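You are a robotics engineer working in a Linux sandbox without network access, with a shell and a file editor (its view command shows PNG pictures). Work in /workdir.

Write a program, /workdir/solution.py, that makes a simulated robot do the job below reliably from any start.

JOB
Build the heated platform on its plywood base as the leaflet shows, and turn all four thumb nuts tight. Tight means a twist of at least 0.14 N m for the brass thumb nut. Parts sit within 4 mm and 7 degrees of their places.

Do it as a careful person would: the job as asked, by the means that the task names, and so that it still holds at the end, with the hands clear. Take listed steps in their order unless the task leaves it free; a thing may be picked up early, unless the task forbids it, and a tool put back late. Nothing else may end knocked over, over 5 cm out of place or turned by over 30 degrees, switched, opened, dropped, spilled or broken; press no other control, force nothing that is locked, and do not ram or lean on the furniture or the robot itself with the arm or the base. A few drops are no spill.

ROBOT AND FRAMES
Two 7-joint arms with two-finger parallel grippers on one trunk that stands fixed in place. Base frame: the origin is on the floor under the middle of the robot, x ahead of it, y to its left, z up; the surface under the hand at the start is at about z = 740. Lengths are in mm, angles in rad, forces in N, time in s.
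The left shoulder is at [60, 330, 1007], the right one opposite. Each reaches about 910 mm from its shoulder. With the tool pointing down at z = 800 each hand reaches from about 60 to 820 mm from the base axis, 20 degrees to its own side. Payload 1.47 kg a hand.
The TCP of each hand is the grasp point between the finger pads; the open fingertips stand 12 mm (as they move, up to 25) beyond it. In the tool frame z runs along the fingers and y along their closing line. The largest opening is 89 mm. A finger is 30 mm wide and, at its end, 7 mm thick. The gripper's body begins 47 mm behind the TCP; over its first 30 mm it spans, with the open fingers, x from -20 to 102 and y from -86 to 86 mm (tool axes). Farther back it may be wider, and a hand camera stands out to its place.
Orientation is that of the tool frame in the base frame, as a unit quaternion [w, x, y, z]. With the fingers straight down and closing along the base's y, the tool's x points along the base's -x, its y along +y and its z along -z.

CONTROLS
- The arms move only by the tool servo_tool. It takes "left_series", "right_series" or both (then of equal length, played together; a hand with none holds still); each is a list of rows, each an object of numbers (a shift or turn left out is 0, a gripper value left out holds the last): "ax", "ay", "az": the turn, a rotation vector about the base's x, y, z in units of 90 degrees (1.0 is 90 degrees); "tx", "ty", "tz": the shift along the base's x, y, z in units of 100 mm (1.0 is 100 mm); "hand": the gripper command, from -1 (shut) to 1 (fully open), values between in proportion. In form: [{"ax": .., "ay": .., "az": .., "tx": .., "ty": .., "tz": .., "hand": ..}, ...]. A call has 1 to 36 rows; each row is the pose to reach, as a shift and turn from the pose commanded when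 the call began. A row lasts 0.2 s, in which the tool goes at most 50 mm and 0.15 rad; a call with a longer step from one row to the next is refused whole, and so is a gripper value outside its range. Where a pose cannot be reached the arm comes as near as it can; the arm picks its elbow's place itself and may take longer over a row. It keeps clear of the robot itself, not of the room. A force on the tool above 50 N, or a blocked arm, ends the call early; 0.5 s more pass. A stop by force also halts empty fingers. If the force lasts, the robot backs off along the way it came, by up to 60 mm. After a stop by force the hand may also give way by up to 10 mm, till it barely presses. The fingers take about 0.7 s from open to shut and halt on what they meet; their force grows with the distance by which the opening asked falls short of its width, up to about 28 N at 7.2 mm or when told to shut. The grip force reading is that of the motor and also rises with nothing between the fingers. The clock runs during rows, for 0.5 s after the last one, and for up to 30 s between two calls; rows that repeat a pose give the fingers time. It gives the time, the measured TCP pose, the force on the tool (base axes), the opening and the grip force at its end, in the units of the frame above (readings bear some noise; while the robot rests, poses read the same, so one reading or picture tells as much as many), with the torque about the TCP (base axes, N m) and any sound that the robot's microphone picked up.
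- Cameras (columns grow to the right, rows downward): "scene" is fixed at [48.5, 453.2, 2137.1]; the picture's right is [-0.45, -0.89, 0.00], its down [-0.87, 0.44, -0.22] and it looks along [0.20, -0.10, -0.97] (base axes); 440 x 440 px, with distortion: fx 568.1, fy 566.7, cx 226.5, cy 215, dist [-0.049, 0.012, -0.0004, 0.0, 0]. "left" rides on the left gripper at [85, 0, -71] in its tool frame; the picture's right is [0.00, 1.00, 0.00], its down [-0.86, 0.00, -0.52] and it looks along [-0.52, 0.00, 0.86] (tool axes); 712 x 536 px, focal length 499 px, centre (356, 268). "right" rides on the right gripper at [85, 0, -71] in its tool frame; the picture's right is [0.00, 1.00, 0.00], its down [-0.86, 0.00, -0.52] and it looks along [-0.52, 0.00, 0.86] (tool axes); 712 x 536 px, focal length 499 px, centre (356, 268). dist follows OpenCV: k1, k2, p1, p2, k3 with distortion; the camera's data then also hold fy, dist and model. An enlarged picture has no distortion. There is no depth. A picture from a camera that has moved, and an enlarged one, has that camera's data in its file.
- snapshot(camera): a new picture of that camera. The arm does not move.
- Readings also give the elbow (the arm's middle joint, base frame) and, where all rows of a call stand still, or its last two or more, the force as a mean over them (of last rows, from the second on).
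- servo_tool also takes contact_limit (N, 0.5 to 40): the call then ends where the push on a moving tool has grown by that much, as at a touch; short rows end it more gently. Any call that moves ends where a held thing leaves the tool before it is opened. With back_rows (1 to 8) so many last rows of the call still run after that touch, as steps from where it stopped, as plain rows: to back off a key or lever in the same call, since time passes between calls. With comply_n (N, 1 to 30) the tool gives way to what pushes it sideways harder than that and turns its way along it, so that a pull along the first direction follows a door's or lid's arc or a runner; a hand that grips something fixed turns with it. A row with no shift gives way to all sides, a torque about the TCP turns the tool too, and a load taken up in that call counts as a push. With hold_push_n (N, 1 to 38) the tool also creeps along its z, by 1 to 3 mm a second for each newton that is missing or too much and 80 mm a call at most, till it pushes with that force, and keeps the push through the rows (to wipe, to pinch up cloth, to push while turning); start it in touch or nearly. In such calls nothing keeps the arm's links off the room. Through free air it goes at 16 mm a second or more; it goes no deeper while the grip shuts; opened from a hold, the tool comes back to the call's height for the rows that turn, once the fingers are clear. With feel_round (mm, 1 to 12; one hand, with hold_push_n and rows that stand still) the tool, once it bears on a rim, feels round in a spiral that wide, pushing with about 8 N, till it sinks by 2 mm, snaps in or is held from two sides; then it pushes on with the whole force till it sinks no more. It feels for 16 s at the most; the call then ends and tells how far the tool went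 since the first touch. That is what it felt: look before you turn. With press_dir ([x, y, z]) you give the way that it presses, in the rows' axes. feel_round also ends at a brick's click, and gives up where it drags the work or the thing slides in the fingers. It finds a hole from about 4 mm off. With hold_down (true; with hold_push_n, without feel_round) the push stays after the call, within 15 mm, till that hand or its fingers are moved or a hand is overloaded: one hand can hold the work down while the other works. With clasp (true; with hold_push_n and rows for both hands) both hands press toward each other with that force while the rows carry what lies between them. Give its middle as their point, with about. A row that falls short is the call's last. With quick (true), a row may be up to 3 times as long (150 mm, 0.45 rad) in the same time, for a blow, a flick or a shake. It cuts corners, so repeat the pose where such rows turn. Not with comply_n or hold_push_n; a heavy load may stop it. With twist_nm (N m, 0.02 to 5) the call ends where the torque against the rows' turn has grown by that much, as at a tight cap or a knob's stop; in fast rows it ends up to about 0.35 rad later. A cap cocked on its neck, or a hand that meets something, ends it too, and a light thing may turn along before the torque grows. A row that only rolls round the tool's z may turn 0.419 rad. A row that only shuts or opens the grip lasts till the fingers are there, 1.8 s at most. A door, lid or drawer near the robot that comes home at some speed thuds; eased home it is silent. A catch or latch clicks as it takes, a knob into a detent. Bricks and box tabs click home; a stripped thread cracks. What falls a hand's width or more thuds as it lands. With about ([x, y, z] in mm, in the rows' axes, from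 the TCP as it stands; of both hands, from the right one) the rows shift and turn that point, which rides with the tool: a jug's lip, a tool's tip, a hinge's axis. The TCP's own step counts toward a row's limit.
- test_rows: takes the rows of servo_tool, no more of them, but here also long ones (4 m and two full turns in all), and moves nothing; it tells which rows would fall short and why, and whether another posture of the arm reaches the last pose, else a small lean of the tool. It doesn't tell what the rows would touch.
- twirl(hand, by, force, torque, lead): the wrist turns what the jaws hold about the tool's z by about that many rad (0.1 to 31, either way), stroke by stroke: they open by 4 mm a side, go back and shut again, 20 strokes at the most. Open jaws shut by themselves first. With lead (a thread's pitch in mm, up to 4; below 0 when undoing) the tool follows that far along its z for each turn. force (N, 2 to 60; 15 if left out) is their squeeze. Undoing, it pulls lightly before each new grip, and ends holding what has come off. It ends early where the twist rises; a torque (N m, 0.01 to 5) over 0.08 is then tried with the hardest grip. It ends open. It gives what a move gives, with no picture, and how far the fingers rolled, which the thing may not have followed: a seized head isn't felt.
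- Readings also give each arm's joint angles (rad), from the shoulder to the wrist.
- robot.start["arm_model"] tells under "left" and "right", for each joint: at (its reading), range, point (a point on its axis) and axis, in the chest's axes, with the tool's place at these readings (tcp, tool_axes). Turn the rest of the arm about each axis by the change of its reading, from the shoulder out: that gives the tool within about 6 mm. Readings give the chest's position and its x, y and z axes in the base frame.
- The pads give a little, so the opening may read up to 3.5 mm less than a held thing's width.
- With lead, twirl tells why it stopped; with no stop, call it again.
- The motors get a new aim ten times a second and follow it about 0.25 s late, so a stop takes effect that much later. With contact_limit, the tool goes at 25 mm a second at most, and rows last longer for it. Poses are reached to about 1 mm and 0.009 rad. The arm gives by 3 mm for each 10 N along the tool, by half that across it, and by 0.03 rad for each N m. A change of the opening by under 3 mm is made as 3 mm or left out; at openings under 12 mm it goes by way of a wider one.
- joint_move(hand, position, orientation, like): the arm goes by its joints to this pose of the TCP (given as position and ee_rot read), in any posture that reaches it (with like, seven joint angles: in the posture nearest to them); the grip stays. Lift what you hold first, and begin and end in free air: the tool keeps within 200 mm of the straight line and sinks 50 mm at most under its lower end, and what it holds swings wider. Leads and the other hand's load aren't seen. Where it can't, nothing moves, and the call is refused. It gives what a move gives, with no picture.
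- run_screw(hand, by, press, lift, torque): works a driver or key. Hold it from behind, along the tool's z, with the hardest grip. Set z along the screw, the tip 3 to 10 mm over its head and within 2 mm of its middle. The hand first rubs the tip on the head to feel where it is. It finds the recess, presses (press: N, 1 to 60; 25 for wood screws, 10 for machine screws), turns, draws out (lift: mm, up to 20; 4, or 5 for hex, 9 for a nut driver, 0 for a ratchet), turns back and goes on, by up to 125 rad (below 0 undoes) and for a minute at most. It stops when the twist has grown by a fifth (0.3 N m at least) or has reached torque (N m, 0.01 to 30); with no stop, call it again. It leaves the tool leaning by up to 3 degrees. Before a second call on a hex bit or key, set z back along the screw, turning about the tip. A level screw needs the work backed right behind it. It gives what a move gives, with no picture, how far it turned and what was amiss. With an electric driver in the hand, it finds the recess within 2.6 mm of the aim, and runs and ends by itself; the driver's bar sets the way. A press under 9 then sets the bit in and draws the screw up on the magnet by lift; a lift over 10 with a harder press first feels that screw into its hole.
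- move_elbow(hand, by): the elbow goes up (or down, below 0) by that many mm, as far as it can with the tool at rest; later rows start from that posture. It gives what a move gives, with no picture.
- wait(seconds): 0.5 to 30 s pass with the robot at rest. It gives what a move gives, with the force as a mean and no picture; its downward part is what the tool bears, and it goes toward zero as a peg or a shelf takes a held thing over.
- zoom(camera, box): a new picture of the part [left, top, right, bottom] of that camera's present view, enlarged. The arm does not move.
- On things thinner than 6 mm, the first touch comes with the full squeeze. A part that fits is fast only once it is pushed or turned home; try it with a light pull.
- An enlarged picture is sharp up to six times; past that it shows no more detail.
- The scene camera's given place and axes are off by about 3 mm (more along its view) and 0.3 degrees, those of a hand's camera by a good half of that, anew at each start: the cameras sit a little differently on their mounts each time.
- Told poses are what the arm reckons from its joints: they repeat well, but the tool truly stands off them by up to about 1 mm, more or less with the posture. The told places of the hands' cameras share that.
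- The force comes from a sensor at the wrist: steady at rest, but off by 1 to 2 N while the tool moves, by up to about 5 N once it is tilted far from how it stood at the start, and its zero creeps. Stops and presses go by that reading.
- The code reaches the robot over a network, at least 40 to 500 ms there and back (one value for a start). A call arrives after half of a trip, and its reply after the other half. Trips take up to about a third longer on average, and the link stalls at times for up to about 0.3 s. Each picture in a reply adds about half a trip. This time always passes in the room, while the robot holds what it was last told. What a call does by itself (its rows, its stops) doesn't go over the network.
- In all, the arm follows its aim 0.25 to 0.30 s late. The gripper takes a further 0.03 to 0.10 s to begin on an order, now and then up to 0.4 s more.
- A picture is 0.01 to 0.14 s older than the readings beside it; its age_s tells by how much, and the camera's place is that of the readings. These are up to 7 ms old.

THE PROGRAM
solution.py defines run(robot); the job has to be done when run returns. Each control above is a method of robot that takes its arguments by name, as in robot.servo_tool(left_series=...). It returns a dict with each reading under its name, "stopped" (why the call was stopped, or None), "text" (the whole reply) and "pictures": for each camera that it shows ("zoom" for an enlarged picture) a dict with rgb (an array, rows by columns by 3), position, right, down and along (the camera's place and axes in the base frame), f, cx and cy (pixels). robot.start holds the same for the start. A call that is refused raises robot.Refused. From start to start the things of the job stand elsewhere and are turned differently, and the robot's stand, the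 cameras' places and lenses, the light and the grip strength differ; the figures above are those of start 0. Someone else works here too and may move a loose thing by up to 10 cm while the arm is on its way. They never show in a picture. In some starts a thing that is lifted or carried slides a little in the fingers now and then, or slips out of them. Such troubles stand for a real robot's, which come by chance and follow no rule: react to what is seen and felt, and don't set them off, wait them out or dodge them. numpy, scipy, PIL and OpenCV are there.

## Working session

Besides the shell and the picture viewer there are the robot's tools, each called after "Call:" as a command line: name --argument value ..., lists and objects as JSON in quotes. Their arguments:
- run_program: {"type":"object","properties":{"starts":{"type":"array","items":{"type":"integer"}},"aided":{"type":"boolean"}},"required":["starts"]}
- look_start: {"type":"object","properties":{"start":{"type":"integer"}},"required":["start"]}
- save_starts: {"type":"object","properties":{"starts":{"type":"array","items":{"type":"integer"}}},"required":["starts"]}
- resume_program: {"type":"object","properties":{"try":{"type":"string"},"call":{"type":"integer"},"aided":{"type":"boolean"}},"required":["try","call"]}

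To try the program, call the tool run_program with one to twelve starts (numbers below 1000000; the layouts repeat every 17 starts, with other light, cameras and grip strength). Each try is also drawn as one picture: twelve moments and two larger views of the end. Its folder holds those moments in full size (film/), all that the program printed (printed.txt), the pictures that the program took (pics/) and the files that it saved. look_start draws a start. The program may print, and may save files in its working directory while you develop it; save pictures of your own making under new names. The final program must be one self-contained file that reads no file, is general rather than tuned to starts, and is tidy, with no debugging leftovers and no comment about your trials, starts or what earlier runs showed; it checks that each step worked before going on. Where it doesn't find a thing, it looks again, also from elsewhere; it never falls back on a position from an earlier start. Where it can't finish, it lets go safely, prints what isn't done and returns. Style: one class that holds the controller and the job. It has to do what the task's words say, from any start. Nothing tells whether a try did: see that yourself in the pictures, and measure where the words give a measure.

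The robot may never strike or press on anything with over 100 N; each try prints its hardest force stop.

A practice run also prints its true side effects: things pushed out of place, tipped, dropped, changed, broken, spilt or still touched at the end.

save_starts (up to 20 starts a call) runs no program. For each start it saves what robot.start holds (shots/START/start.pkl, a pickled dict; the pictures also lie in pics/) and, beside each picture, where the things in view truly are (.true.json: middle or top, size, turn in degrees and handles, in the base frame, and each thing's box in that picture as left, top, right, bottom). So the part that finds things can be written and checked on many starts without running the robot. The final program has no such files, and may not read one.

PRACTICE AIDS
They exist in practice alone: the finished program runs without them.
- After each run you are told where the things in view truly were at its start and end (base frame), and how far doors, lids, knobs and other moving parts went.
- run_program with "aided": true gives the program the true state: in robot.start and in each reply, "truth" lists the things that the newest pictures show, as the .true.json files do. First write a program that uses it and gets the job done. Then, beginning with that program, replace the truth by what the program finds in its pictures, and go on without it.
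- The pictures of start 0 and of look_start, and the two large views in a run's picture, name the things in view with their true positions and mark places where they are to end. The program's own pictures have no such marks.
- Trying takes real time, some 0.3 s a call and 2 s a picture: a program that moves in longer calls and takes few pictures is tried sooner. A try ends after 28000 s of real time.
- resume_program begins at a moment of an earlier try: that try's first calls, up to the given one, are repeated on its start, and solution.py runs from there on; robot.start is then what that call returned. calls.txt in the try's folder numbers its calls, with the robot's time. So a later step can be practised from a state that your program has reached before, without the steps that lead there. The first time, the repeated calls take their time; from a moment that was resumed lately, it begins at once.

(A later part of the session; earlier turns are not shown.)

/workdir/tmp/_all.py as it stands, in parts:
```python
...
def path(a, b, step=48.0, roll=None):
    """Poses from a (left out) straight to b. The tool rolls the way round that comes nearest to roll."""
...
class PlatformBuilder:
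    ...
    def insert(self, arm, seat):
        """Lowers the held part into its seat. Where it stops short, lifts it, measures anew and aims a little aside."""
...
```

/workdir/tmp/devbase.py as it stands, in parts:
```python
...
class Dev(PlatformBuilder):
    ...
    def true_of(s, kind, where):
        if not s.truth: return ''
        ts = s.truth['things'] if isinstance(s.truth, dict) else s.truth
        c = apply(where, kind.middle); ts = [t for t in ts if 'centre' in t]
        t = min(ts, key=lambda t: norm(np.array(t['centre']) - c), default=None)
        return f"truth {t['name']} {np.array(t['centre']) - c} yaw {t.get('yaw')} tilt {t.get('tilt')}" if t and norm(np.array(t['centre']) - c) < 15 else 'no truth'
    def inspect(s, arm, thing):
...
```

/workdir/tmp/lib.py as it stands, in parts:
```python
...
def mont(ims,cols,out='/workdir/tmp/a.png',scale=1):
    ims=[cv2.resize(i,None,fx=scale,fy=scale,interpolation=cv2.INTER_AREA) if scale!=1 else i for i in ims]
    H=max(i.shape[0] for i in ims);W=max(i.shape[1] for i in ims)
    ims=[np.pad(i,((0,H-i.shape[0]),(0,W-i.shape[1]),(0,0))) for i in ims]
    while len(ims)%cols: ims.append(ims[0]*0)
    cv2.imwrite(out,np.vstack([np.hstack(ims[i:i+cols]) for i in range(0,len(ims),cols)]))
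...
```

```bash
cd /workdir; W=215 ./lg 016_start50 326 430 | grep -v -E "^\[[0-9]+ [0-9]+s\] [lr] " | grep -v SHORT | sed -E 's/ no truth//; s/ base d\[0. 0. 0.\] r\[0. 0. 0.\]//' | head -60
```

```text
[328 658s] review [0.79] in base [-46.1 -46.22 46.47]
[328 658s] fits True d[-0.22 0.1 0.67] r[0.14 0.96 0.]
[328 658s] fits True d[-0.22 0.1 0.67] r[0.14 0.96 0.]
[328 658s] INSTALL thumb nut [-46. -46. 41.6] True 44s real 1716
[328 658s] choose thumb nut [373.02 -76.7 745.13] RELAY left cost 22.8 w 22 open [32.0, 28.0] tool [0. 12.42 -21.02] r[46.72 46.72 -80.93] tilts [60, 15] 4.1cpu
[331 672s] TEXT 
[333 674s] inspect thumb nut [372.98 -76.86 745.18] r[180. -0. 0.01] d[-0.04 -0.16 0.05] r[-0.01 0. -0.] [0.78 0.78 0.54 0.5 0.78 0.53]
[338 682s] measure hold d[0.31 0. 0.3] r[0. -0.25 0.01] [0.73 0.77 0.75 0.78 0.73] in base [350.92 -113.29 70.18] r[79.7 80.36 61.9]
[340 686s] measure hold d[-0.03 -0. 0.03] r[-0. 0.04 -0.] [0.78 0.78 0.8 0.8 0.8] in base [350.48 -113.1 7.76] r[79.78 80.35 61.91]
[342 689s] lower left 0.17 d[0.28 -0.31 0.17] r[-0.17 0.01 -0.16]
[345 691s] inspect thumb nut [407.4 5.93 760.67] r[-22.17 115.17 111.3] d[0.14 2.98 -1.15] r[37.34 19.54 -173.63] [0.34 0.41 0.63 0.63 0.44 0.31 0.57 0.67 0.71 0.65]
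[345 691s] choose thumb nut [407.4 5.93 760.67] RELAY left cost 9.6 w 22 open [32.0, 28.0] tool [0. -18.28 11.11] r[-80.18 -80.18 -61.52] tilts [16, 45] 10.0cpu
[347 704s] inspect thumb nut [407.47 6.11 760.89] r[-23.36 115.37 111.96] d[0.07 0.18 0.22] r[0. -0. 1.1] [0.73 0.74 0.65 0.65 0.43 0.38 0.71 0.63 0.68 0.54]
[352 712s] measure hold d[-0.32 -0.02 -0.15] r[0. 0.15 0.] [0.55 0.53 0.52 0.53 0.54] in base [303.58 -54.91 71.37] r[-23.32 -23.63 88.4]
[354 716s] measure hold d[0.01 -0. -0.01] r[0. -0.14 0.] [0.58 0.23 0.3 0.46 0.55] in base [303.41 -55.14 5.08] r[-23.51 -23.74 88.41]
[356 718s] lower left 0.79 d[-0.33 -0.08 0.79] r[0.01 -0.07 0.03]
[359 721s] inspect thumb nut [465.42 46.46 754.81] r[-180. -0. -0.01] d[-0.12 -3.66 -5.68] r[-150.01 -0.24 -0.05] [0.16 0.37 0.62 0.78 0.52 0.25 0.78 0.77 0.76 0.76]
[359 721s] choose thumb nut [465.42 46.46 754.81] RELAY left cost 22.1 w 22 open [32.0, 28.0] tool [0. 12.58 -21.12] r[46.72 46.72 -80.93] tilts [60, 15] 5.9cpu
[361 729s] inspect thumb nut [465.5 46.26 754.95] r[180. -0. 0.03] d[0.08 -0.2 0.13] r[-0.01 -0.02 -0.] [0.78 0.78 0.67 0.79 0.48 0.47]
[366 738s] measure hold d[0.08 -0.05 0.03] r[-0. -0.44 -0.01] [0.77 0.79 0.8 0.69 0.77] in base [349.36 4.62 69.53] r[79.63 80.3 61.89]
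[368 742s] measure hold d[-0.04 0.01 0.02] r[0. 0.05 0.01] [0.86 0.86 0.83 0.86 0.84] in base [349.52 4.71 6.02] r[79.68 80.33 61.81]
[370 745s] lower left 0.14 d[0.47 0.34 0.14] r[-0.25 -0.01 -0.11]
[373 747s] inspect thumb nut [523.33 6.63 760.83] r[-24.37 115.07 112.97] d[-1.78 3.07 -0.98] r[36.47 20.59 -171.74] [0.21 0.39 0.66 0.66 0.44 0.3 0.52 0.67 0.64 0.75]
[373 747s] choose thumb nut [523.33 6.63 760.83] RELAY left cost 9.5 w 22 open [32.0, 28.0] tool [0. -17.95 11.02] r[-80.18 -80.18 -61.52] tilts [16, 45] 10.5cpu
[375 760s] inspect thumb nut [523.4 6.5 760.96] r[-22.77 114.8 112.09] d[0.07 -0.13 0.13] r[0. -0. -1.48] [0.69 0.71 0.65 0.65 0.48 0.35 0.64 0.55 0.61 0.59]
[380 768s] measure hold d[0.51 -0. 0.6] r[0. 0.05 0.] [0.62 0.35 0.58 0.54 0.61] in base [272.68 18.01 70.8] r[-23.11 -23.54 88.23]
[382 772s] measure hold d[-0.04 -0. -0.01] r[-0. -0.09 -0.01] [0.62 0.33 0.37 0.41 0.6] in base [272.45 18.49 4.46] r[-23.23 -23.63 88.22]
[384 775s] lower left -0.14 d[-0.47 -0.43 -0.14] r[0.2 -0.12 0.]
[387 777s] inspect thumb nut [539.26 75.49 754.33] r[178.87 -0.23 -3.13] d[0.3 -4.13 -5.28] r[-151.28 1.03 2.41] [0.07 0.35 0.66 0.73 0.24 0.2 0.78 0.76 0.75 0.78]
[387 777s] choose thumb nut [539.26 75.49 754.33] RELAY left cost 22.2 w 22 open [32.0, 28.0] tool [0. 13.34 -21.56] r[46.72 46.72 -80.93] tilts [58, 15] 7.2cpu
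[389 788s] inspect thumb nut [539.67 75.25 754.4] r[178.89 -0.64 -3.13] d[0.41 -0.24 0.07] r[0.01 -0. -0.26] [0.75 0.75 0.67 0.79 0.35 0.39]
[394 796s] measure hold d[0.43 0.01 0.55] r[-0. -0.09 -0.] [0.78 0.79 0.79 0.69 0.76] in base [349.11 18.27 69.93] r[98.39 41.2 31.73]
[396 800s] measure hold d[0.01 -0. -0.05] r[0.01 -0.11 0.01] [0.8 0.81 0.81 0.81 0.8] in base [349. 17.78 6.86] r[98.33 41.18 31.72]
[398 803s] lower left 0.73 d[-0.05 0.1 0.73] r[0.18 0.06 -0.1]
[401 805s] inspect thumb nut [543.2 4.32 761.1] r[18.26 102.2 84.22] d[4.94 0.42 -1.21] r[40.25 -10.41 -170.87] [0.32 0.34 0.68 0.68 0.48 0.32 0.59 0.71 0.73 0.6]
[401 805s] choose thumb nut [543.2 4.32 761.1] RELAY left cost 9.5 w 22 open [32.0, 28.0] tool [0. -18.09 11.06] r[-80.18 -80.18 -61.52] tilts [16, 45] 8.7cpu
[403 816s] inspect thumb nut [542.84 4.14 761.23] r[18.28 102.19 84.2] d[-0.36 -0.19 0.13] r[0. -0. -0.02] [0.7 0.7 0.74 0.74 0.4 0.34 0.7 0.62 0.7 0.7]
[408 824s] measure hold d[0.41 -0.04 0.39] r[-0.01 0.1 -0.02] [0.62 0.57 0.48 0.61 0.6] in base [318.2 -39.39 70.53] r[-28.15 -12.08 44.21]
[410 828s] measure hold d[-0.05 -0. -0.01] r[0. 0.04 0.02] [0.6 0.37 0.32 0.55 0.64] in base [318.05 -38.75 4.89] r[-28.19 -12.07 44.23]
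[412 831s] lower left 0.16 d[0.06 0.22 0.16] r[0.04 -0.26 0.07]
[415 833s] inspect thumb nut [478.51 32.72 754.88] r[-180. 0. -0.01] d[-2.71 -2.59 -5.03] r[-140.01 58.32 15.12] [0.13 0.42 0.54 0.75 0.26 0.21 0.72 0.73 0.72 0.66]
[415 833s] choose thumb nut [478.51 32.72 754.88] RELAY left cost 22.1 w 22 open [32.0, 28.0] tool [0. 12.47 -21.06] r[46.72 46.72 -80.93] tilts [60, 15] 5.4cpu
[417 841s] inspect thumb nut [478.52 32.29 755.03] r[179.99 -0. 0.03] d[0.01 -0.43 0.16] r[-0.01 -0.01 -0.] [0.75 0.75 0.59 0.47 0.4 0.76]
[422 849s] measure hold d[0.34 0.03 0.33] r[0.02 -0.29 0.03] [0.75 0.78 0.78 0.79 0.77] in base [290.06 18.56 68.98] r[80.05 80.06 62.07]
[424 853s] measure hold d[-0.03 0.01 0.03] r[-0.01 0.02 -0.01] [0.84 0.84 0.8 0.84 0.83] in base [290.33 18.15 6.85] r[80.06 80.11 62.04]
[426 856s] lower left 0.21 d[-0.18 -0.18 0.21] r[-0.22 -0.03 -0.21]
[429 858s] inspect thumb nut [542.2 65.93 761.43] r[1.27 -128.7 -124.7] d[3.03 3.29 -0.44] r[0.41 20.18 -177.48] [0.3 0.55 0.66 0.66 0.43 0.27 0.69 0.71 0.48 0.68]
[429 858s] INSTALL thumb nut [46. -46. 41.6] False 200s real 2080
```

```bash
cd /workdir; W=230 ./lg 016_start40 212 230 a | cut -c1-230;  W=230 ./lg 016_start40 323 330 a | cut -c1-230; python3 - <<'E'
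import sys,glob; sys.path.insert(0,'tmp')
from lib import *
r='runs/016_start40/v/'
mont([cv2.imread(r+f) for f in ('220.png','223.jpg','229.jpg','325.jpg')],2,scale=.8)
E
```

```text
[212 327s] review [0.79] in base [101.38 38.56 -0.31] tr[0.18 0.3 0.36] yaw -90.0 tilt 0
[212 327s] fits True d[0.56 0.22 -0.31] r[-0.74 -0.14 0.1]
[212 327s] fits True d[0.56 0.22 -0.31] r[-0.74 -0.14 0.1]
[212 327s] INSTALL motor [101.6 38. 0.] True 31s real 684
[212 327s] choose heater [539.02 499.71 759.56] direct left cost 2.1 w 12 open [22.0, 18.0] tool [-44. 0. 28.18] r[127.28 127.28 0.] tilts [0, 0] 0.4cpu
[213 330s] l 12r [-21.23 442.32 -7.75] h-0.50 3.8s -> [538.7 544.8 827.7] F [-0.2 0.3 -0.3] o 22.1 0.0 
[214 330s] inspect heater [538.54 500.19 759.84] r[-0.07 -0.04 -90.07] d[-0.48 0.47 0.29] r[-0.08 0.03 -0.03] [0.92 0.92] tr[0.46 -0.19 0.26] yaw -90.0 tilt 0
[215 333s] l 9r [-0.26 -0.05 -39.75] {cl7} 2.8s -> [538.1 543.4 787.9] F [-0.2 0.1 -0.4] o 22.1 0.0 
[216 334s] l 1r [0. 0. 0.] h-1.00 1.1s -> [538.1 543.5 788.1] F [-0.3 0.2 -0.1] o 12.0 27.6 
[217 335s] l 2r [0. 0. 8.] {cl15} 1.0s -> [537.7 543.3 795.8] F [-0.5 0.3 -0.5] o 12.0 27.9 
[218 337s] l 10r [-15.85 -297.27 50.25] 1.6s -> [530. 393.1 846.6] F [-0.6 0.2 0.] o 0.0 21.4 stopped in row 6 the held thing left the tool; 
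[218 337s] TROUBLE heater it slipped out of the fingers 
[219 341s] l 14r [-0.04 -55.84 108.25] h1.00 4.1s -> [529.7 337.1 954.7] F [0.1 0.1 -0.4] o 88.8 0.0 
[221 341s] HUNT ['heater'] -> [] [('heater', '[535.97 441.13 749.95] r[-0.06 0.05 89.45]', np.float64(0.69))] 4s
[221 341s] choose heater [535.97 441.13 749.95] direct left cost 4.6 w 12 open [22.0, 18.0] tool [-44. -16.31 31.] r[-110.4 110.4 29.58] tilts [30, 30] 0.5cpu
[222 349s] l 15r [42.03 59.68 -139.12] h-0.50 7.7s -> [572.6 396.8 816.3] F [0. 0.5 0.3] o 21.6 0.1 
[223 349s] inspect heater [534.5 441.36 750.04] r[-0.02 0.08 89.58] d[-1.47 0.23 0.09] r[0.01 0.04 0.14] [0.46 0.49 0.36 0.32 0.21 0.25 0.74 0.69 0.7 0.65] tr[1.49 -1.36 7.06] yaw -90.0 tilt 8
[224 353s] l 9r [-21.61 0.43 -34.81] {cl7} 3.8s -> [552. 397. 783.6] F [1.1 -0.1 4.1] o 21.6 0.1 
[225 354s] l 1r [0. 0. 0.] h-1.00 1.2s -> [551.3 397.4 781.2] F [0.5 1.1 2.4] o 0.0 22.6 
[226 355s] l 1r [0. 0. 0.] h-0.50 1.1s -> [551.3 396.6 782.1] F [0.5 -0.7 2.6] o 22.1 0.1 
[227 356s] l 3r [20.02 -0.11 34.63] 1.2s -> [570.4 397.3 815.] F [-0.2 0.5 0.] o 22.1 0.0 
[227 356s] TROUBLE heater the fingers did not close on it 
[227 356s] choose heater [534.5 441.36 750.04] direct left cost 5.4 w 24 open [34.0, 30.0] tool [-44. 0. 27.93] r[180. 0. 0.] tilts [0, 0] 0.7cpu
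[228 360s] l 14r [-36.31 0.27 2.31] h-0.23 4.2s -> [534.2 397.9 817.8] F [0. 0.2 -0.2] o 34.0 0.0 
[229 360s] inspect heater [534.5 441.36 750.04] r[-0.02 0.08 89.58] d[0. 0. 0.] r[0. 0. 0.] [0.32 0.42 0.25 0.28 0.28 0.29 0.49 0.55 0.83 0.55] tr[0.49 2.64 8.06] yaw -90.0 tilt 9
[229 360s] TROUBLE heater it is not where it was 
[230 363s] l 5r [0.24 -12.05 136.9] h1.00 3.0s -> [534.2 385.1 955.1] F [0.2 0.2 -0.3] o 88.3 0.1 
[323 504s] HUNT ['heater'] -> [] [('heater', '[535.39 445.85 757.38] r[-0.01 14.18 -179.09]', np.float64(0.75))] 144s
[323 504s] choose heater [535.39 445.85 757.38] direct left cost 2.5 w 12 open [22.0, 18.0] tool [-44. 0. 29.93] r[127.28 127.28 0.] tilts [9, 0] 0.3cpu
[324 511s] l 14r [1.82 -104.94 -158.41] h-0.50 6.8s -> [578.9 436.2 826.3] F [-0.2 0.1 -0.1] o 22.3 0.0 
[325 511s] inspect heater [535.09 445.58 757.7] r[0.01 14.2 -179.05] d[-0.29 -0.27 0.31] r[0.02 -0.01 0.04] [0.76 0.76 0.55 0.55 0.43 0.23] tr[-0.09 -0.34 0.5] yaw -90.0 tilt 9
[326 514s] l 9r [-0.24 5.89 -39.16] {cl7} 3.4s -> [578.9 441.2 787.3] F [-0.1 0. -0.1] o 22.3 0.1 
[327 516s] l 1r [0. 0. 0.] h-1.00 1.1s -> [578.9 441.2 787.3] F [-0.1 0. -0.1] o 0.0 20.7 
[328 516s] l 1r [0. 0. 0.] h-0.50 1.0s -> [579.8 440.9 787.3] F [0. 0.1 -0.2] o 22.1 0.1 
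[329 518s] l 3r [0.02 -6.31 39.5] 1.3s -> [579.6 434.8 827.1] F [-0.2 0.4 0.] o 22.1 0.2 
[329 518s] TROUBLE heater the fingers did not close on it 
[329 518s] choose heater [535.09 445.58 757.7] direct left cost 3.0 w 12 open [22.0, 18.0] tool [-44. -8.82 30.07] r[-119.27 -119.27 -15.7] tilts [6, 15] 0.5cpu
[330 520s] l 4r [-0.13 19.12 1.82] h-0.50 2.0s -> [578.7 454. 828.6] F [-0.4 -0.1 -0.2] o 22.1 0.0 
```

View /workdir/tmp/a.png

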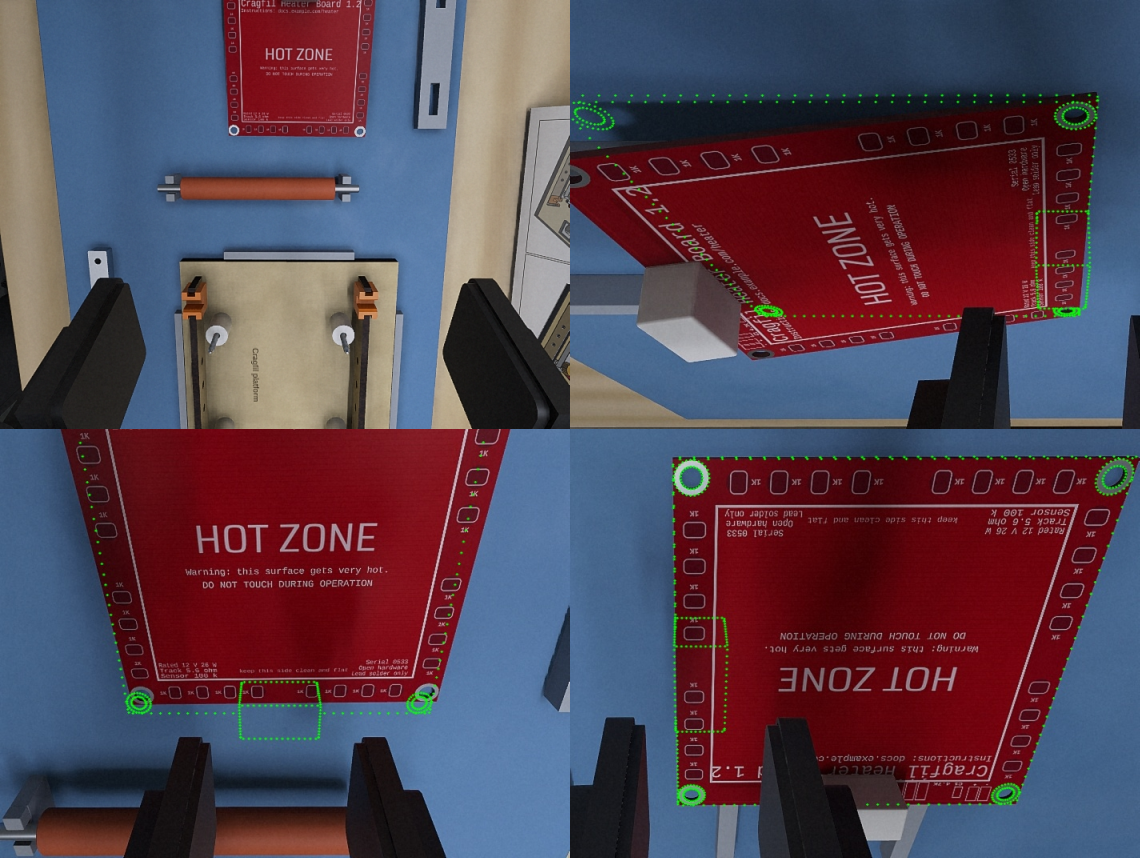

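```bash
cd /workdir && ls && wc -l src/*.py && cat mk lg
```

```text
__pycache__
lg
mk
pics
runs
shots
solution.py
src
start0
tmp
  255 src/a_geom.py
   44 src/b_hand.py
  129 src/b_parts.py
  169 src/c_view.py
   80 src/d_kin.py
  204 src/e_find.py
  130 src/e_plan.py
  176 src/f_arm.py
  179 src/g_world.py
   85 src/h_handle.py
  297 src/i_hands.py
    4 src/z_job.py
 1752 total
#!/bin/bash
cd /workdir; cat src/[a-y]_*.py > solution.py
if [ -n "$1" ]; then cat tmp/devbase.py "$1" >> solution.py; else cat src/z_*.py >> solution.py; fi
python3 -m py_compile solution.py && date
#!/bin/bash
# lg run from to [all]
awk -v a=$2 -v b=$3 '{n=substr($1,2)+0; if(n>=a&&n<=b)print}' runs/$1/log.txt | grep -v STATE | { if [ -z "$4" ]; then grep -v -E '^\[[0-9]+ [0-9]+s\]      [lr] [0-9]+r .*[0-9] $'; else cat; fi; } | sed -E 's/ h9.00//; s/ +/ /g; s/\[ /[/g; s/ \]/]/g; s/\(left hand\): //; s/the force on the tool changed.*//; s/left joints allow[^|]*\|//; s/truth [a-z ]+\[/tr[/; s/.contact_limit.: /cl/; s/ T \[[^]]*\]//' | cut -c1-${W:-230}
```

```bash
cd /workdir && cat src/a_geom.py src/b_hand.py src/b_parts.py
```

```text
"""Builds the heated platform on its plywood base, in the order of the leaflet.

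Every part has a small solid model. The hand cameras find and measure parts by fitting these models to the edges in
their pictures, and a planner picks grasps that are within reach and clear of everything else. Lengths are in mm,
angles in rad, and poses are 4 x 4 matrices.
"""
import functools
import itertools
from types import SimpleNamespace as Record

import cv2
import numpy as np
from scipy.spatial.transform import Rotation

X, Y, Z = AXES = np.eye(3)
PI = np.pi


# ------------------------------------------------------------------------------------------------------------ poses

def pose(at=(0, 0, 0), turn=(0, 0, 0)):
    """A pose from a position and a rotation vector or matrix."""
    out = np.eye(4)
    turn = np.asarray(turn, float)
    out[:3, :3] = turn if turn.ndim == 2 else cv2.Rodrigues(turn)[0]
    out[:3, 3] = at
    return out


def spin(axis, angle):
    return pose(turn=axis * angle)


def inv(p):
    return pose(-p[:3, :3].T @ p[:3, 3], p[:3, :3].T)


def apply(p, points):
    return np.asarray(points, float) @ p[:3, :3].T + p[:3, 3]


def shifted(p, by):
    return pose(p[:3, 3] + by, p[:3, :3])


def turned(p, by):
    """The pose turned about its own origin by a rotation vector in base axes."""
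    return pose(p[:3, 3], pose(turn=by)[:3, :3] @ p[:3, :3])


def turn_between(a, b):
    """The rotation vector, in base axes, that turns pose a into pose b."""
    return Rotation.from_matrix(b[:3, :3] @ a[:3, :3].T).as_rotvec()


def norm(v, axis=None):
    return np.linalg.norm(v, axis=axis)


def unit(v):
    return v / (np.linalg.norm(v, axis=-1, keepdims=True) + 1e-12)


def turned_about(p, point, by):
    """The pose turned about a point by a rotation vector, both in base axes."""
    return pose(point, by) @ shifted(p, -point)


def swing(a, b):
    """The shortest rotation vector that turns direction a into direction b."""
    return unit(np.cross(a, b)) * np.arctan2(norm(np.cross(a, b)), a @ b)


def gap(a, b):
    """Distance and angle between two poses."""
    return norm(a[:3, 3] - b[:3, 3]), norm(turn_between(a, b))


def spaced(low, high, step):
    """Evenly spaced values from low to high, at most step apart."""
    return np.linspace(low, high, int(np.ceil((high - low) / step - 1e-9)) + 1)


def lattice(xs, ys, zs):
    return np.stack(np.meshgrid(xs, ys, zs, indexing="ij"), -1).reshape(-1, 3).astype(float)


# ----------------------------------------------------------------------------------------------------------- shapes
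# A shape holds boxes and rods (cylinders) for its bulk, and points along the edges that show in a picture.

def shape_of(boxes=(), rods=(), outlines=(), points=np.zeros((0, 3)), tangents=np.zeros((0, 3))):
    return Record(boxes=list(boxes), rods=list(rods), outlines=list(outlines), points=points, tangents=tangents,
                  cells=None, skins={})


def join(*shapes):
    return shape_of([b for s in shapes for b in s.boxes], [r for s in shapes for r in s.rods],
                    [r for s in shapes for r in s.outlines], np.vstack([s.points for s in shapes]),
                    np.vstack([s.tangents for s in shapes]))


def moved(shape, by):
    rods, outlines = ([(axis, centre + by, *size) for axis, centre, *size in r] for r in (shape.rods, shape.outlines))
    return shape_of([(centre + by, half) for centre, half in shape.boxes], rods, outlines, shape.points + by, shape.tangents)


def line(a, b):
    a, b = np.array(a, float), np.array(b, float)
    n = int(np.clip(norm(b - a) / 0.8, 1, 8 + norm(b - a) / 4))
    return shape_of(points=a + np.outer((np.arange(n) + 0.5) / n, b - a), tangents=np.tile(unit(b - a), (n, 1)))


def loop(corners, axis, level):
    """A closed outline square to an axis; corners holds the other two coordinates."""
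    corners = np.insert(np.array(corners, float), axis, level, axis=1)
    return join(*map(line, corners, np.roll(corners, -1, 0)))


def oblong(x, y):
    return [(x[0], y[0]), (x[1], y[0]), (x[1], y[1]), (x[0], y[1])]


def prism(corners, axis, span):
    """The edges of an outline that is drawn out along an axis."""
    sides = [line(*(np.insert(np.array(c, float), axis, level) for level in span)) for c in corners]
    return join(*sides, *(loop(corners, axis, level) for level in span))


def ring(axis, centre, radius, level):
    angles = np.linspace(0, 2 * PI, int(16 + 3.1 * radius), endpoint=False)
    rim = np.c_[np.cos(angles), np.sin(angles)]
    return shape_of(points=np.insert(centre + radius * rim, axis, level, axis=1),
                    tangents=np.insert(rim[:, ::-1] * [-1, 1], axis, 0, axis=1))


def box(x, y, z):
    low, high = np.sort([x, y, z]).T.astype(float)
    return shape_of(boxes=[((low + high) / 2, (high - low) / 2)])


def brick(x, y, z):
    return join(box(x, y, z), prism(oblong(x, y), 2, z))


def rod(axis, centre, radius, span, outline=True):
    bulk = [(axis, np.insert(np.array(centre, float), axis, np.mean(span)), radius, abs(span[1] - span[0]) / 2)]
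    return shape_of(rods=bulk, outlines=bulk if outline else ())


def drum(axis, centre, radius, span):
    return join(rod(axis, centre, radius, span), *(ring(axis, centre, radius, level) for level in span))


def rounded_box(x, y, z, radius):
    outer = np.array([x, y, z], float)
    inner, parts = outer + [radius, -radius], []
    for axis in range(3):
        parts.append(box(*np.where(AXES[axis][:, None], outer, inner)))
        parts += [rod(axis, centre, radius, inner[axis]) for centre in itertools.product(*np.delete(inner, axis, 0))]
    return join(*parts)


def all_edges(shape, eye):
    """Edge points and tangents, with the outlines that the rods have from eye; all in the shape's frame."""
    points, tangents = [shape.points], [shape.tangents]
    for axis, centre, radius, half in shape.outlines:
        along, u, v = AXES[axis], AXES[axis - 2], AXES[axis - 1]
        a, b = (eye - centre) @ u, (eye - centre) @ v
        if np.hypot(a, b) > 1.5 * radius:
            count = int(4.5 + half / 1.7)
            levels = np.outer(np.arange(1, count + 1) * 2 * half / (count + 1) - half, along)
            for side in (-1, 1):
                angle = np.arctan2(b, a) + side * np.arccos(radius / np.hypot(a, b))
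                points.append(centre + radius * (np.cos(angle) * u + np.sin(angle) * v) + levels)
                tangents.append(along + 0 * levels)
    return np.concatenate(points), np.concatenate(tangents)


def edges_in_sight(shape, eye, most=9999):
    points, tangents = (values[::1 + len(values) // most] for values in all_edges(shape, eye))
    seen = ~hides(shape, eye, points, -0.12) & (np.abs(np.sum(unit(eye - points) * tangents, 1)) < 0.97)
    return points[seen], tangents[seen]


def cells_of(shape):
    """Centres and half sizes (3 x n x 1) of the boxes and then of the rods, and which axes of each rod are round."""
    if shape.cells is None:
        rounds = np.array([1 - np.eye(3)[axis] for axis, *_ in shape.rods]).reshape(-1, 3)
        cells = shape.boxes + [(centre, np.where(r, radius, half)) for r, (_, centre, radius, half) in zip(rounds, shape.rods)]
        centres, halves = (np.array(values).T[..., None] for values in zip(*cells))
        low, high = (centres - halves).min(1), (centres + halves).max(1)
        shape.cells = centres, halves, rounds.T[..., None], (low + high) / 2, (high - low) / 2
    return shape.cells


def hides(shape, eye, points, grow):
    """Which sight lines from the points to eye pass through the shape's bulk, grown by so much."""
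    def passage(offset, half, way):
        middle, reach = offset / way, (half + grow) / np.abs(way)
        return np.maximum((middle - reach).max(0), 0), np.minimum((middle + reach).min(0), 1)
    centres, halves, rounds, centre, half = cells_of(shape)
    points = np.ascontiguousarray(points.T)
    rays = eye[:, None] - points + 1e-9
    hidden = np.less(*passage(centre - points, half, rays))
    if hidden.any():
        offsets, rays, rods = centres - points[:, None, hidden], rays[:, None, hidden], slice(len(shape.boxes), None)
        enter, leave = passage(offsets, halves, rays)
        if shape.rods:
            a, b = np.sum(rounds * rays ** 2, 0), np.sum(rounds * rays * offsets[:, rods], 0)
            c = np.sum(rounds * (offsets[:, rods] ** 2 - (halves[:, rods] + grow) ** 2 / 2), 0)
            root = np.sqrt(np.maximum(b ** 2 - a * c, 0))
            enter[rods], leave[rods] = np.maximum(enter[rods], (b - root) / a), np.minimum(leave[rods], (b + root) / a)
        hidden[hidden] = (enter < leave).any(0)
    return hidden


def distance(shape, points):
    """Signed distance of the points from the shape's bulk."""
    centres, halves, rounds, _, _ = cells_of(shape)
    offsets, rods = np.abs(np.ascontiguousarray(points.T)[:, None] - centres), slice(len(shape.boxes), None)
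    excess = offsets - halves
    radial = np.sqrt(np.sum(rounds * offsets[:, rods] ** 2, 0)) - halves[:, rods]
    excess[:, rods] = np.where(rounds, np.where(radial > 0, radial * 0.7071, radial), excess[:, rods])
    return (np.sqrt(np.sum(np.maximum(excess, 0) ** 2, 0)) + np.minimum(excess.max(0), 0)).min(0)


def skin(shape, step):
    """Points spread over the surface of the shape's bulk."""
    if step not in shape.skins:
        points = []
        for centre, half in shape.boxes:
            grid = lattice(*(spaced(-h, h, step) for h in half))
            points.append(centre + grid[np.isclose(np.abs(grid), half).any(1)])
        for axis, centre, radius, half in shape.rods:
            angles = np.linspace(0, 2 * PI, 4 * int(np.ceil(PI * radius / step / 2)), endpoint=False)
            rim = radius * np.c_[np.cos(angles), np.sin(angles)]
            for level in spaced(-half, half, step):
                points.append(centre + np.insert(rim, axis, level, axis=1))
            for level, part in itertools.product((-half, half), (0.35, 0.7)):
                points.append(centre + np.insert(rim[::2] * part, axis, level, axis=1))
        shape.skins[step] = np.vstack(points)
    return shape.skins[step]


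def extent_of(shape):
    """The corners of the box round the shape's bulk."""
    *_, centre, half = cells_of(shape)
    return centre.T + half.T * lattice(*[(-1, 1)] * 3)


def corner_sets(shape):
    """For each box and rod, points whose hull covers it."""
    signs = lattice(*[(-1, 1)] * 3)
    return ([centre + half * signs for centre, half in shape.boxes]
            + [skin(shape_of(rods=[r]), max(r[3], r[2]) / 2.5) for r in shape.rods])


# ---------------------------------------------------------------------------------------------------------- gripper

FULL_OPENING, PAD_HALF = 88.8, 14.57
STEEPEST = np.radians(63)
DOWN = spin(Y, PI)
CAMERA = pose((85, 0, -70), np.array([[0, 1, 0], [-0.856, 0, -0.517], [-0.517, 0, 0.856]]).T)


def tip_at(opening):
    """How far the fingertips stand beyond the TCP; the fingers swing on links."""
    return np.sqrt(53 ** 2 - (opening / 2 - 9.7) ** 2) - 27.8


def pad_end(opening):
    return tip_at(opening) - 1.24


@functools.lru_cache(64)
def fingers(opening):
    """Both fingers, each a pad on a plate with a spine, in the tool frame."""
    parts, tip = [], tip_at(opening)
    layers = ((PAD_HALF, pad_end(opening), 2.75, 0, 1.5), (16.05, tip, 4.22, 1.5, 6.84), (7.76, tip - 10, 2.4, 6.84, 14.04))
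    for side, (half, end, corner, inner, outer) in itertools.product((-1, 1), layers):
        y = side * (opening / 2 + inner), side * (opening / 2 + outer)
        parts += [box((-half, half), y, (tip - 40, end - corner)), box((corner - half, half - corner), y, (0, end)),
                  rod(1, (half - corner, end - corner), corner, y)]
        if inner:
            parts.append(line((half, y[1], end - corner - 1), (half, y[1], end - corner - 21)))
        else:
            parts += [line((-half, y[0], end - corner - 1), (-half, y[0], end - corner - 21)),
                      line((corner + 1 - half, y[0], end), (corner + 21 - half, y[0], end))]
    return join(*parts)


@functools.lru_cache(64)
def knuckles(opening):
    return join(*(box((-11, 11), (side * opening / 2, side * (opening / 2 + 29)), (-47, tip_at(opening) - 35))
                  for side in (-1, 1)))


WRIST = join(box((-26, 26), (-66, 66), (-100, -47)), rod(2, (0, 0), 44, (-170, -75)), box((-60, 0), (-24, 24), (-125, -80)),
             box((20, 112), (-24, 24), (-110, -56)), rod(2, (0, 0), 56, (-290, -170)))


# ------------------------------------------------------------------------------------------------------------ parts

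SIDES = (-1, 1)
TABLE, MAT_TOP = 740.0, 750.0
MAT_HALF = np.array([150, 390])
MAT = join(box((-150, 150), (-390, 390), (-10, 0)), loop(oblong((-150, 150), (-390, 390)), 2, 0))
LEAFLET = join(box((0, 4), (-213, 213), (0, 305)), loop(oblong((-213, 213), (0, 305)), 0, 0))
LEAFLET_ROOM = box((-5, 9), (-219, 219), (-3, 311))
LEAFLET_LEAN = np.radians(31)
STUDS = [(46 * sx, 46 * sy) for sy in (1, -1) for sx in SIDES]
STUD_TOP = 45.0
BOARD = join(box((-95, 122), (-76, 90), (-9, 0)), loop(oblong((-95, 122), (-76, 90)), 2, 0),
             *(loop(oblong((24.75 * sx, 45.25 * sx), (59.35 * sy, 64.65 * sy)), 2, 0) for sx in SIDES for sy in SIDES))
CUT_FACES = join(*(box((24.75 * sx, 45.25 * sx), (59.35 * sy, 64.65 * sy), (0, 0)) for sx in SIDES for sy in SIDES),
                 *(box((x, x), (-76, 90), (-9, 0)) for x in (-95, 122)), *(box((-95, 122), (y, y), (-9, 0)) for y in (-76, 90)))
FENCES = join(box((-55, 78), (-82.5, -76), (-9, -3)), box((-55, 78), (90, 96.5), (-9, -3)),
              box((-101.5, -95), (-43, 56), (-9, -3)), box((122, 128.5), (-43, 56), (-9, -3)))


def base_fittings():
    """The studs and the motor's pocket. The base's frame lies on the board, midway between the studs."""
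    def rim(out):
        return oblong((88.6 - out, 114.6 + out), (8.45 - out, 67.55 + out))
    parts = [loop(rim(0), 2, 0), loop(rim(2.9), 2, 0), loop(rim(2.9), 2, 5), loop(rim(1.7), 2, 5)]
    parts += [box(x, (5.55, 70.45), (0, 4.8)) for x in ((85.7, 88.6), (114.6, 117.5))]
    parts += [box((85.7, 117.5), y, (0, 4.8)) for y in ((5.55, 8.45), (67.55, 70.45))]
    for stud in STUDS:
        parts += [rod(2, stud, 2, (0, 42.5)), rod(2, stud, 0.8, (42.5, STUD_TOP), False), ring(2, stud, 2, 0)]
    return join(*parts)


def wall_shape():
    half = [(25, 0), (25, -7.7), (25.8, -8.5), (44.2, -8.5), (45, -7.7), (45, 0), (84, 0), (84, 24), (80.8, 24),
            (79.3, 22.5), (79.3, 9), (64.7, 9), (64.7, 22.5), (63.2, 24)]
    y = (-2.5, 2.5)
    parts = [prism(half + [(-x, z) for x, z in half[::-1]], 1, y), box((-84, 84), y, (0, 9)),
             box((-64.5, 64.5), y, (0, 24))]
    parts += [box((s * a, s * b), y, z) for s in SIDES for a, b, z in ((25.3, 44.7, (-8.5, 0)), (79.5, 84, (0, 24)))]
    return join(*parts, *(ring(1, (x, 12), 2.8, level) for x in (-20, 0, 20) for level in y))


def block_shape():
    top = [(4.8, -6.5), (10, -6.5), (10, -2.85), (7, -2.85), (7, 2.85), (10, 2.85), (10, 6.5), (4.8, 6.5)]
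    parts = [box((-7, 7), (-6.5, 6.5), (-7, 0))]
    for sx in SIDES:
        parts += [loop([(sx * x, y) for x, y in top], 2, 11), box((3.3 * sx, 7 * sx), (-6.5, 6.5), (-7, 9)),
                  box((4.8 * sx, 7 * sx), (-6.5, 6.5), (9, 11))]
        parts += [line((sx * x, -y, z), (sx * x, y, z)) for x, y, z in ((3.3, 6.5, 9), (3.3, 6.5, 0), (7, 2.85, -7))]
        for sy in SIDES:
            runs = [[(0, 6.5, 0), (3.3, 6.5, 0), (3.3, 6.5, 9), (4.8, 6.5, 11)], [(7, 2.85, -7), (7, 2.85, 11)],
                    [(9, 2.85, -11), (9, 6.5, -11)]]
            runs += [[(0, y, -11), (9, y, -11), (10, y, -9.8), (10, y, 11)] for y in (2.85, 6.5)]
            for run in runs:
                run = np.array(run) * [sx, sy, 1]
                parts += map(line, run, run[1:])
            parts += [box((4.8 * sx, 10 * sx), (2.85 * sy, 6.5 * sy), (-9.8, 11)),
                      box((0, 9 * sx), (2.85 * sy, 6.5 * sy), (-11, 0))]
    return join(*parts)


def bored(shape, holes, radius, levels):
    return join(shape, *(ring(2, hole, radius, level) for hole in holes for level in levels))


def grip(axis, width, x, y, z):
    """A place to hold a part: the closing axis, the width, and the points midway between the pads that touch."""
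    return Record(axis=AXES[axis], width=width, points=lattice(*(spaced(*span, 1.5) for span in (x, y, z))))


def kind_of(name, shape, grips, entry, twins=(), lying=(), stand=None, axis=None, red=False):
    """A kind of part, upright in its own frame.

    entry is how far above its seat it first meets the rest of the work. twins are turns that leave it the same, lying
    those into its other ways to rest, and leaning those from which it tips into the nearest of these. stand is what it
    is laid out on, and axis the one that it is round about.
    """
    points = skin(shape, 2.0)
    middle = (points.min(0) + points.max(0)) / 2
    return Record(name=name, shape=shape, grips=grips, entry=entry, twins=[np.eye(4), *twins], rests=[np.eye(4), *lying],
                  leaning=[], stand=stand, axis=axis, red=red, points=points, middle=middle, radius=norm(points - middle, 1).max())


ABOUT_FACE, OVERTURNED, ON_FACE, ON_SIDE = spin(Z, PI), spin(X, PI), spin(X, PI / 2), spin(Y, PI / 2)
FLAT, O = (0, 0), (0, 0)
RUBBER = join(drum(1, O, 8, (-53.5, 53.5)), drum(1, O, 3, (-71, -53.5)))
CRADLES = join(*(brick((3.7 * sx, 9 * sx), (59 * sy, 65 * sy), (-18.7, 3.1)) for sx in SIDES for sy in SIDES))

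SPACER = kind_of("spacer", bored(drum(2, O, 8, (-11, 11)), [O], 2.3, (-11, 11)),
                 [grip(0, 16, FLAT, FLAT, (-11, 11)), grip(2, 22, (-5.6, 5.6), (-5.6, 5.6), FLAT)], 45,
                 [OVERTURNED], [ON_FACE], axis=Z)
NUT = kind_of("thumb nut", bored(join(drum(2, O, 10.9, (-5, 5)), drum(2, O, 6, (-8, -5))), [O], 2.1, (-8, 5)),
              [grip(0, 22, FLAT, FLAT, (-5, 5)), grip(2, 13, (-4.2, 4.2), (-4.2, 4.2), (-1.5, -1.5))], 7.2,
              lying=[ON_FACE, OVERTURNED], axis=Z)
WALL = kind_of("wall", wall_shape(), [grip(1, 5, (-62, 62), FLAT, (1, 24)), grip(2, 24, (-23, 23), (-2.5, 2.5), (12, 12))],
               8.5, [ABOUT_FACE], [ON_FACE], brick((-54.6, 54.6), (-10, 10), (-9.7, -0.2)))
BLOCK = kind_of("bearing block", block_shape(),
                [grip(1, 13, (-10, 10), FLAT, (-11, 11)), grip(0, 20, FLAT, (-6.5, 6.5), (-10, 11))], 19,
                [ABOUT_FACE], [ON_FACE, ON_SIDE, OVERTURNED], red=True)
MOTOR = kind_of("motor", join(brick((-12.6, 12.6), (-28.6, 28.6), (0, 3.6)), rounded_box((-12.25, 12.25), (0, 27.8), (3.6, 30), 2),
                              drum(1, (0, 17), 10.95, (-26.8, 0)), drum(1, (0, 17), 7.7, (-29, -26.8)),
                              rod(1, (0, 17), 2.4, (27.8, 44)), drum(1, (0, 17), 11.8, (36.1, 41.9))),
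                [grip(0, 24.5, FLAT, (2, 26), (6, 28)), grip(1, 73, (-1.8, 1.8), (7.5, 7.5), (15.2, 18.8))], 5,
                lying=[ON_SIDE, inv(ON_SIDE), OVERTURNED])
HEATER = kind_of("heater", join(bored(bored(brick((-50, 50), (-50, 50), (0, 1.6)), STUDS, 2.4, [1.6]), STUDS, 3.86, [1.6]),
                                brick((-50, -38), (-12, 12), (1.6, 15.8))),
                 [grip(0, 12, (-44, -44), (-12, 12), (2, 15.5)), grip(1, 24, (-50, -38), FLAT, (2, 15.5))], 23,
                 stand=box((-35, 35), (-35, 35), (-9.7, 0)), red=True)
BAR = kind_of("clamp bar", bored(brick((-54, 54), (-7, 7), (-5, 5)), [(-46, 0), (46, 0)], 2.4, (-5, 5)),
              [grip(1, 14, (-54, 54), FLAT, (-5, 5)), grip(2, 10, (-54, 54), (-7, 7), FLAT)], 21.4,
              [ABOUT_FACE, OVERTURNED, ABOUT_FACE @ OVERTURNED], [ON_FACE])
GEARED = kind_of("geared roller", join(RUBBER, rod(1, O, 3, (53.5, 74)), drum(1, O, 17, (74, 80))),
                 [grip(0, 16, FLAT, (-50, 50), FLAT)], 11, stand=CRADLES, axis=Y, red=True)
IDLER = kind_of("idler roller", join(RUBBER, drum(1, O, 3, (53.5, 71))), [grip(0, 16, FLAT, (-50, 50), FLAT)], 11,
                [ABOUT_FACE], stand=CRADLES, axis=Y, red=True)
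GEARED.rests = [spin(X, 0.07)]
NUT.leaning = [spin(X, np.radians(angle)) for angle in (30, 45, 105)]
THREAD, PITCH, TWIST = 4.2, 0.7, 0.2   # how far above its seat a nut meets the thread; the twist asked for, in N m
NUT_DEPTH = 20.5                       # from the TCP to the middle of a nut that is being turned
FITTINGS = base_fittings()
BASE = join(BOARD, FITTINGS, FENCES)

# The leaflet's steps: each kind with its seats in the base's frame.
STEPS = [(SPACER, [(*stud, 11) for stud in STUDS]), (WALL, [(0, 62, 0), (0, -62, 0)]),
         (BLOCK, [(72 * sx, 62 * sy, 16) for sy in (1, -1) for sx in SIDES]), (MOTOR, [(101.6, 38, 0)]),
         (HEATER, [(0, 0, 22)]), (BAR, [(0, 46, 28.6), (0, -46, 28.6)]), (NUT, [(*stud, 41.6) for stud in STUDS]),
         (GEARED, [(72, 0, 19)]), (IDLER, [(-72, 0, 19)])]
BIG_FIRST = [HEATER, WALL, GEARED, IDLER, BAR, MOTOR, BLOCK, NUT, SPACER]
```

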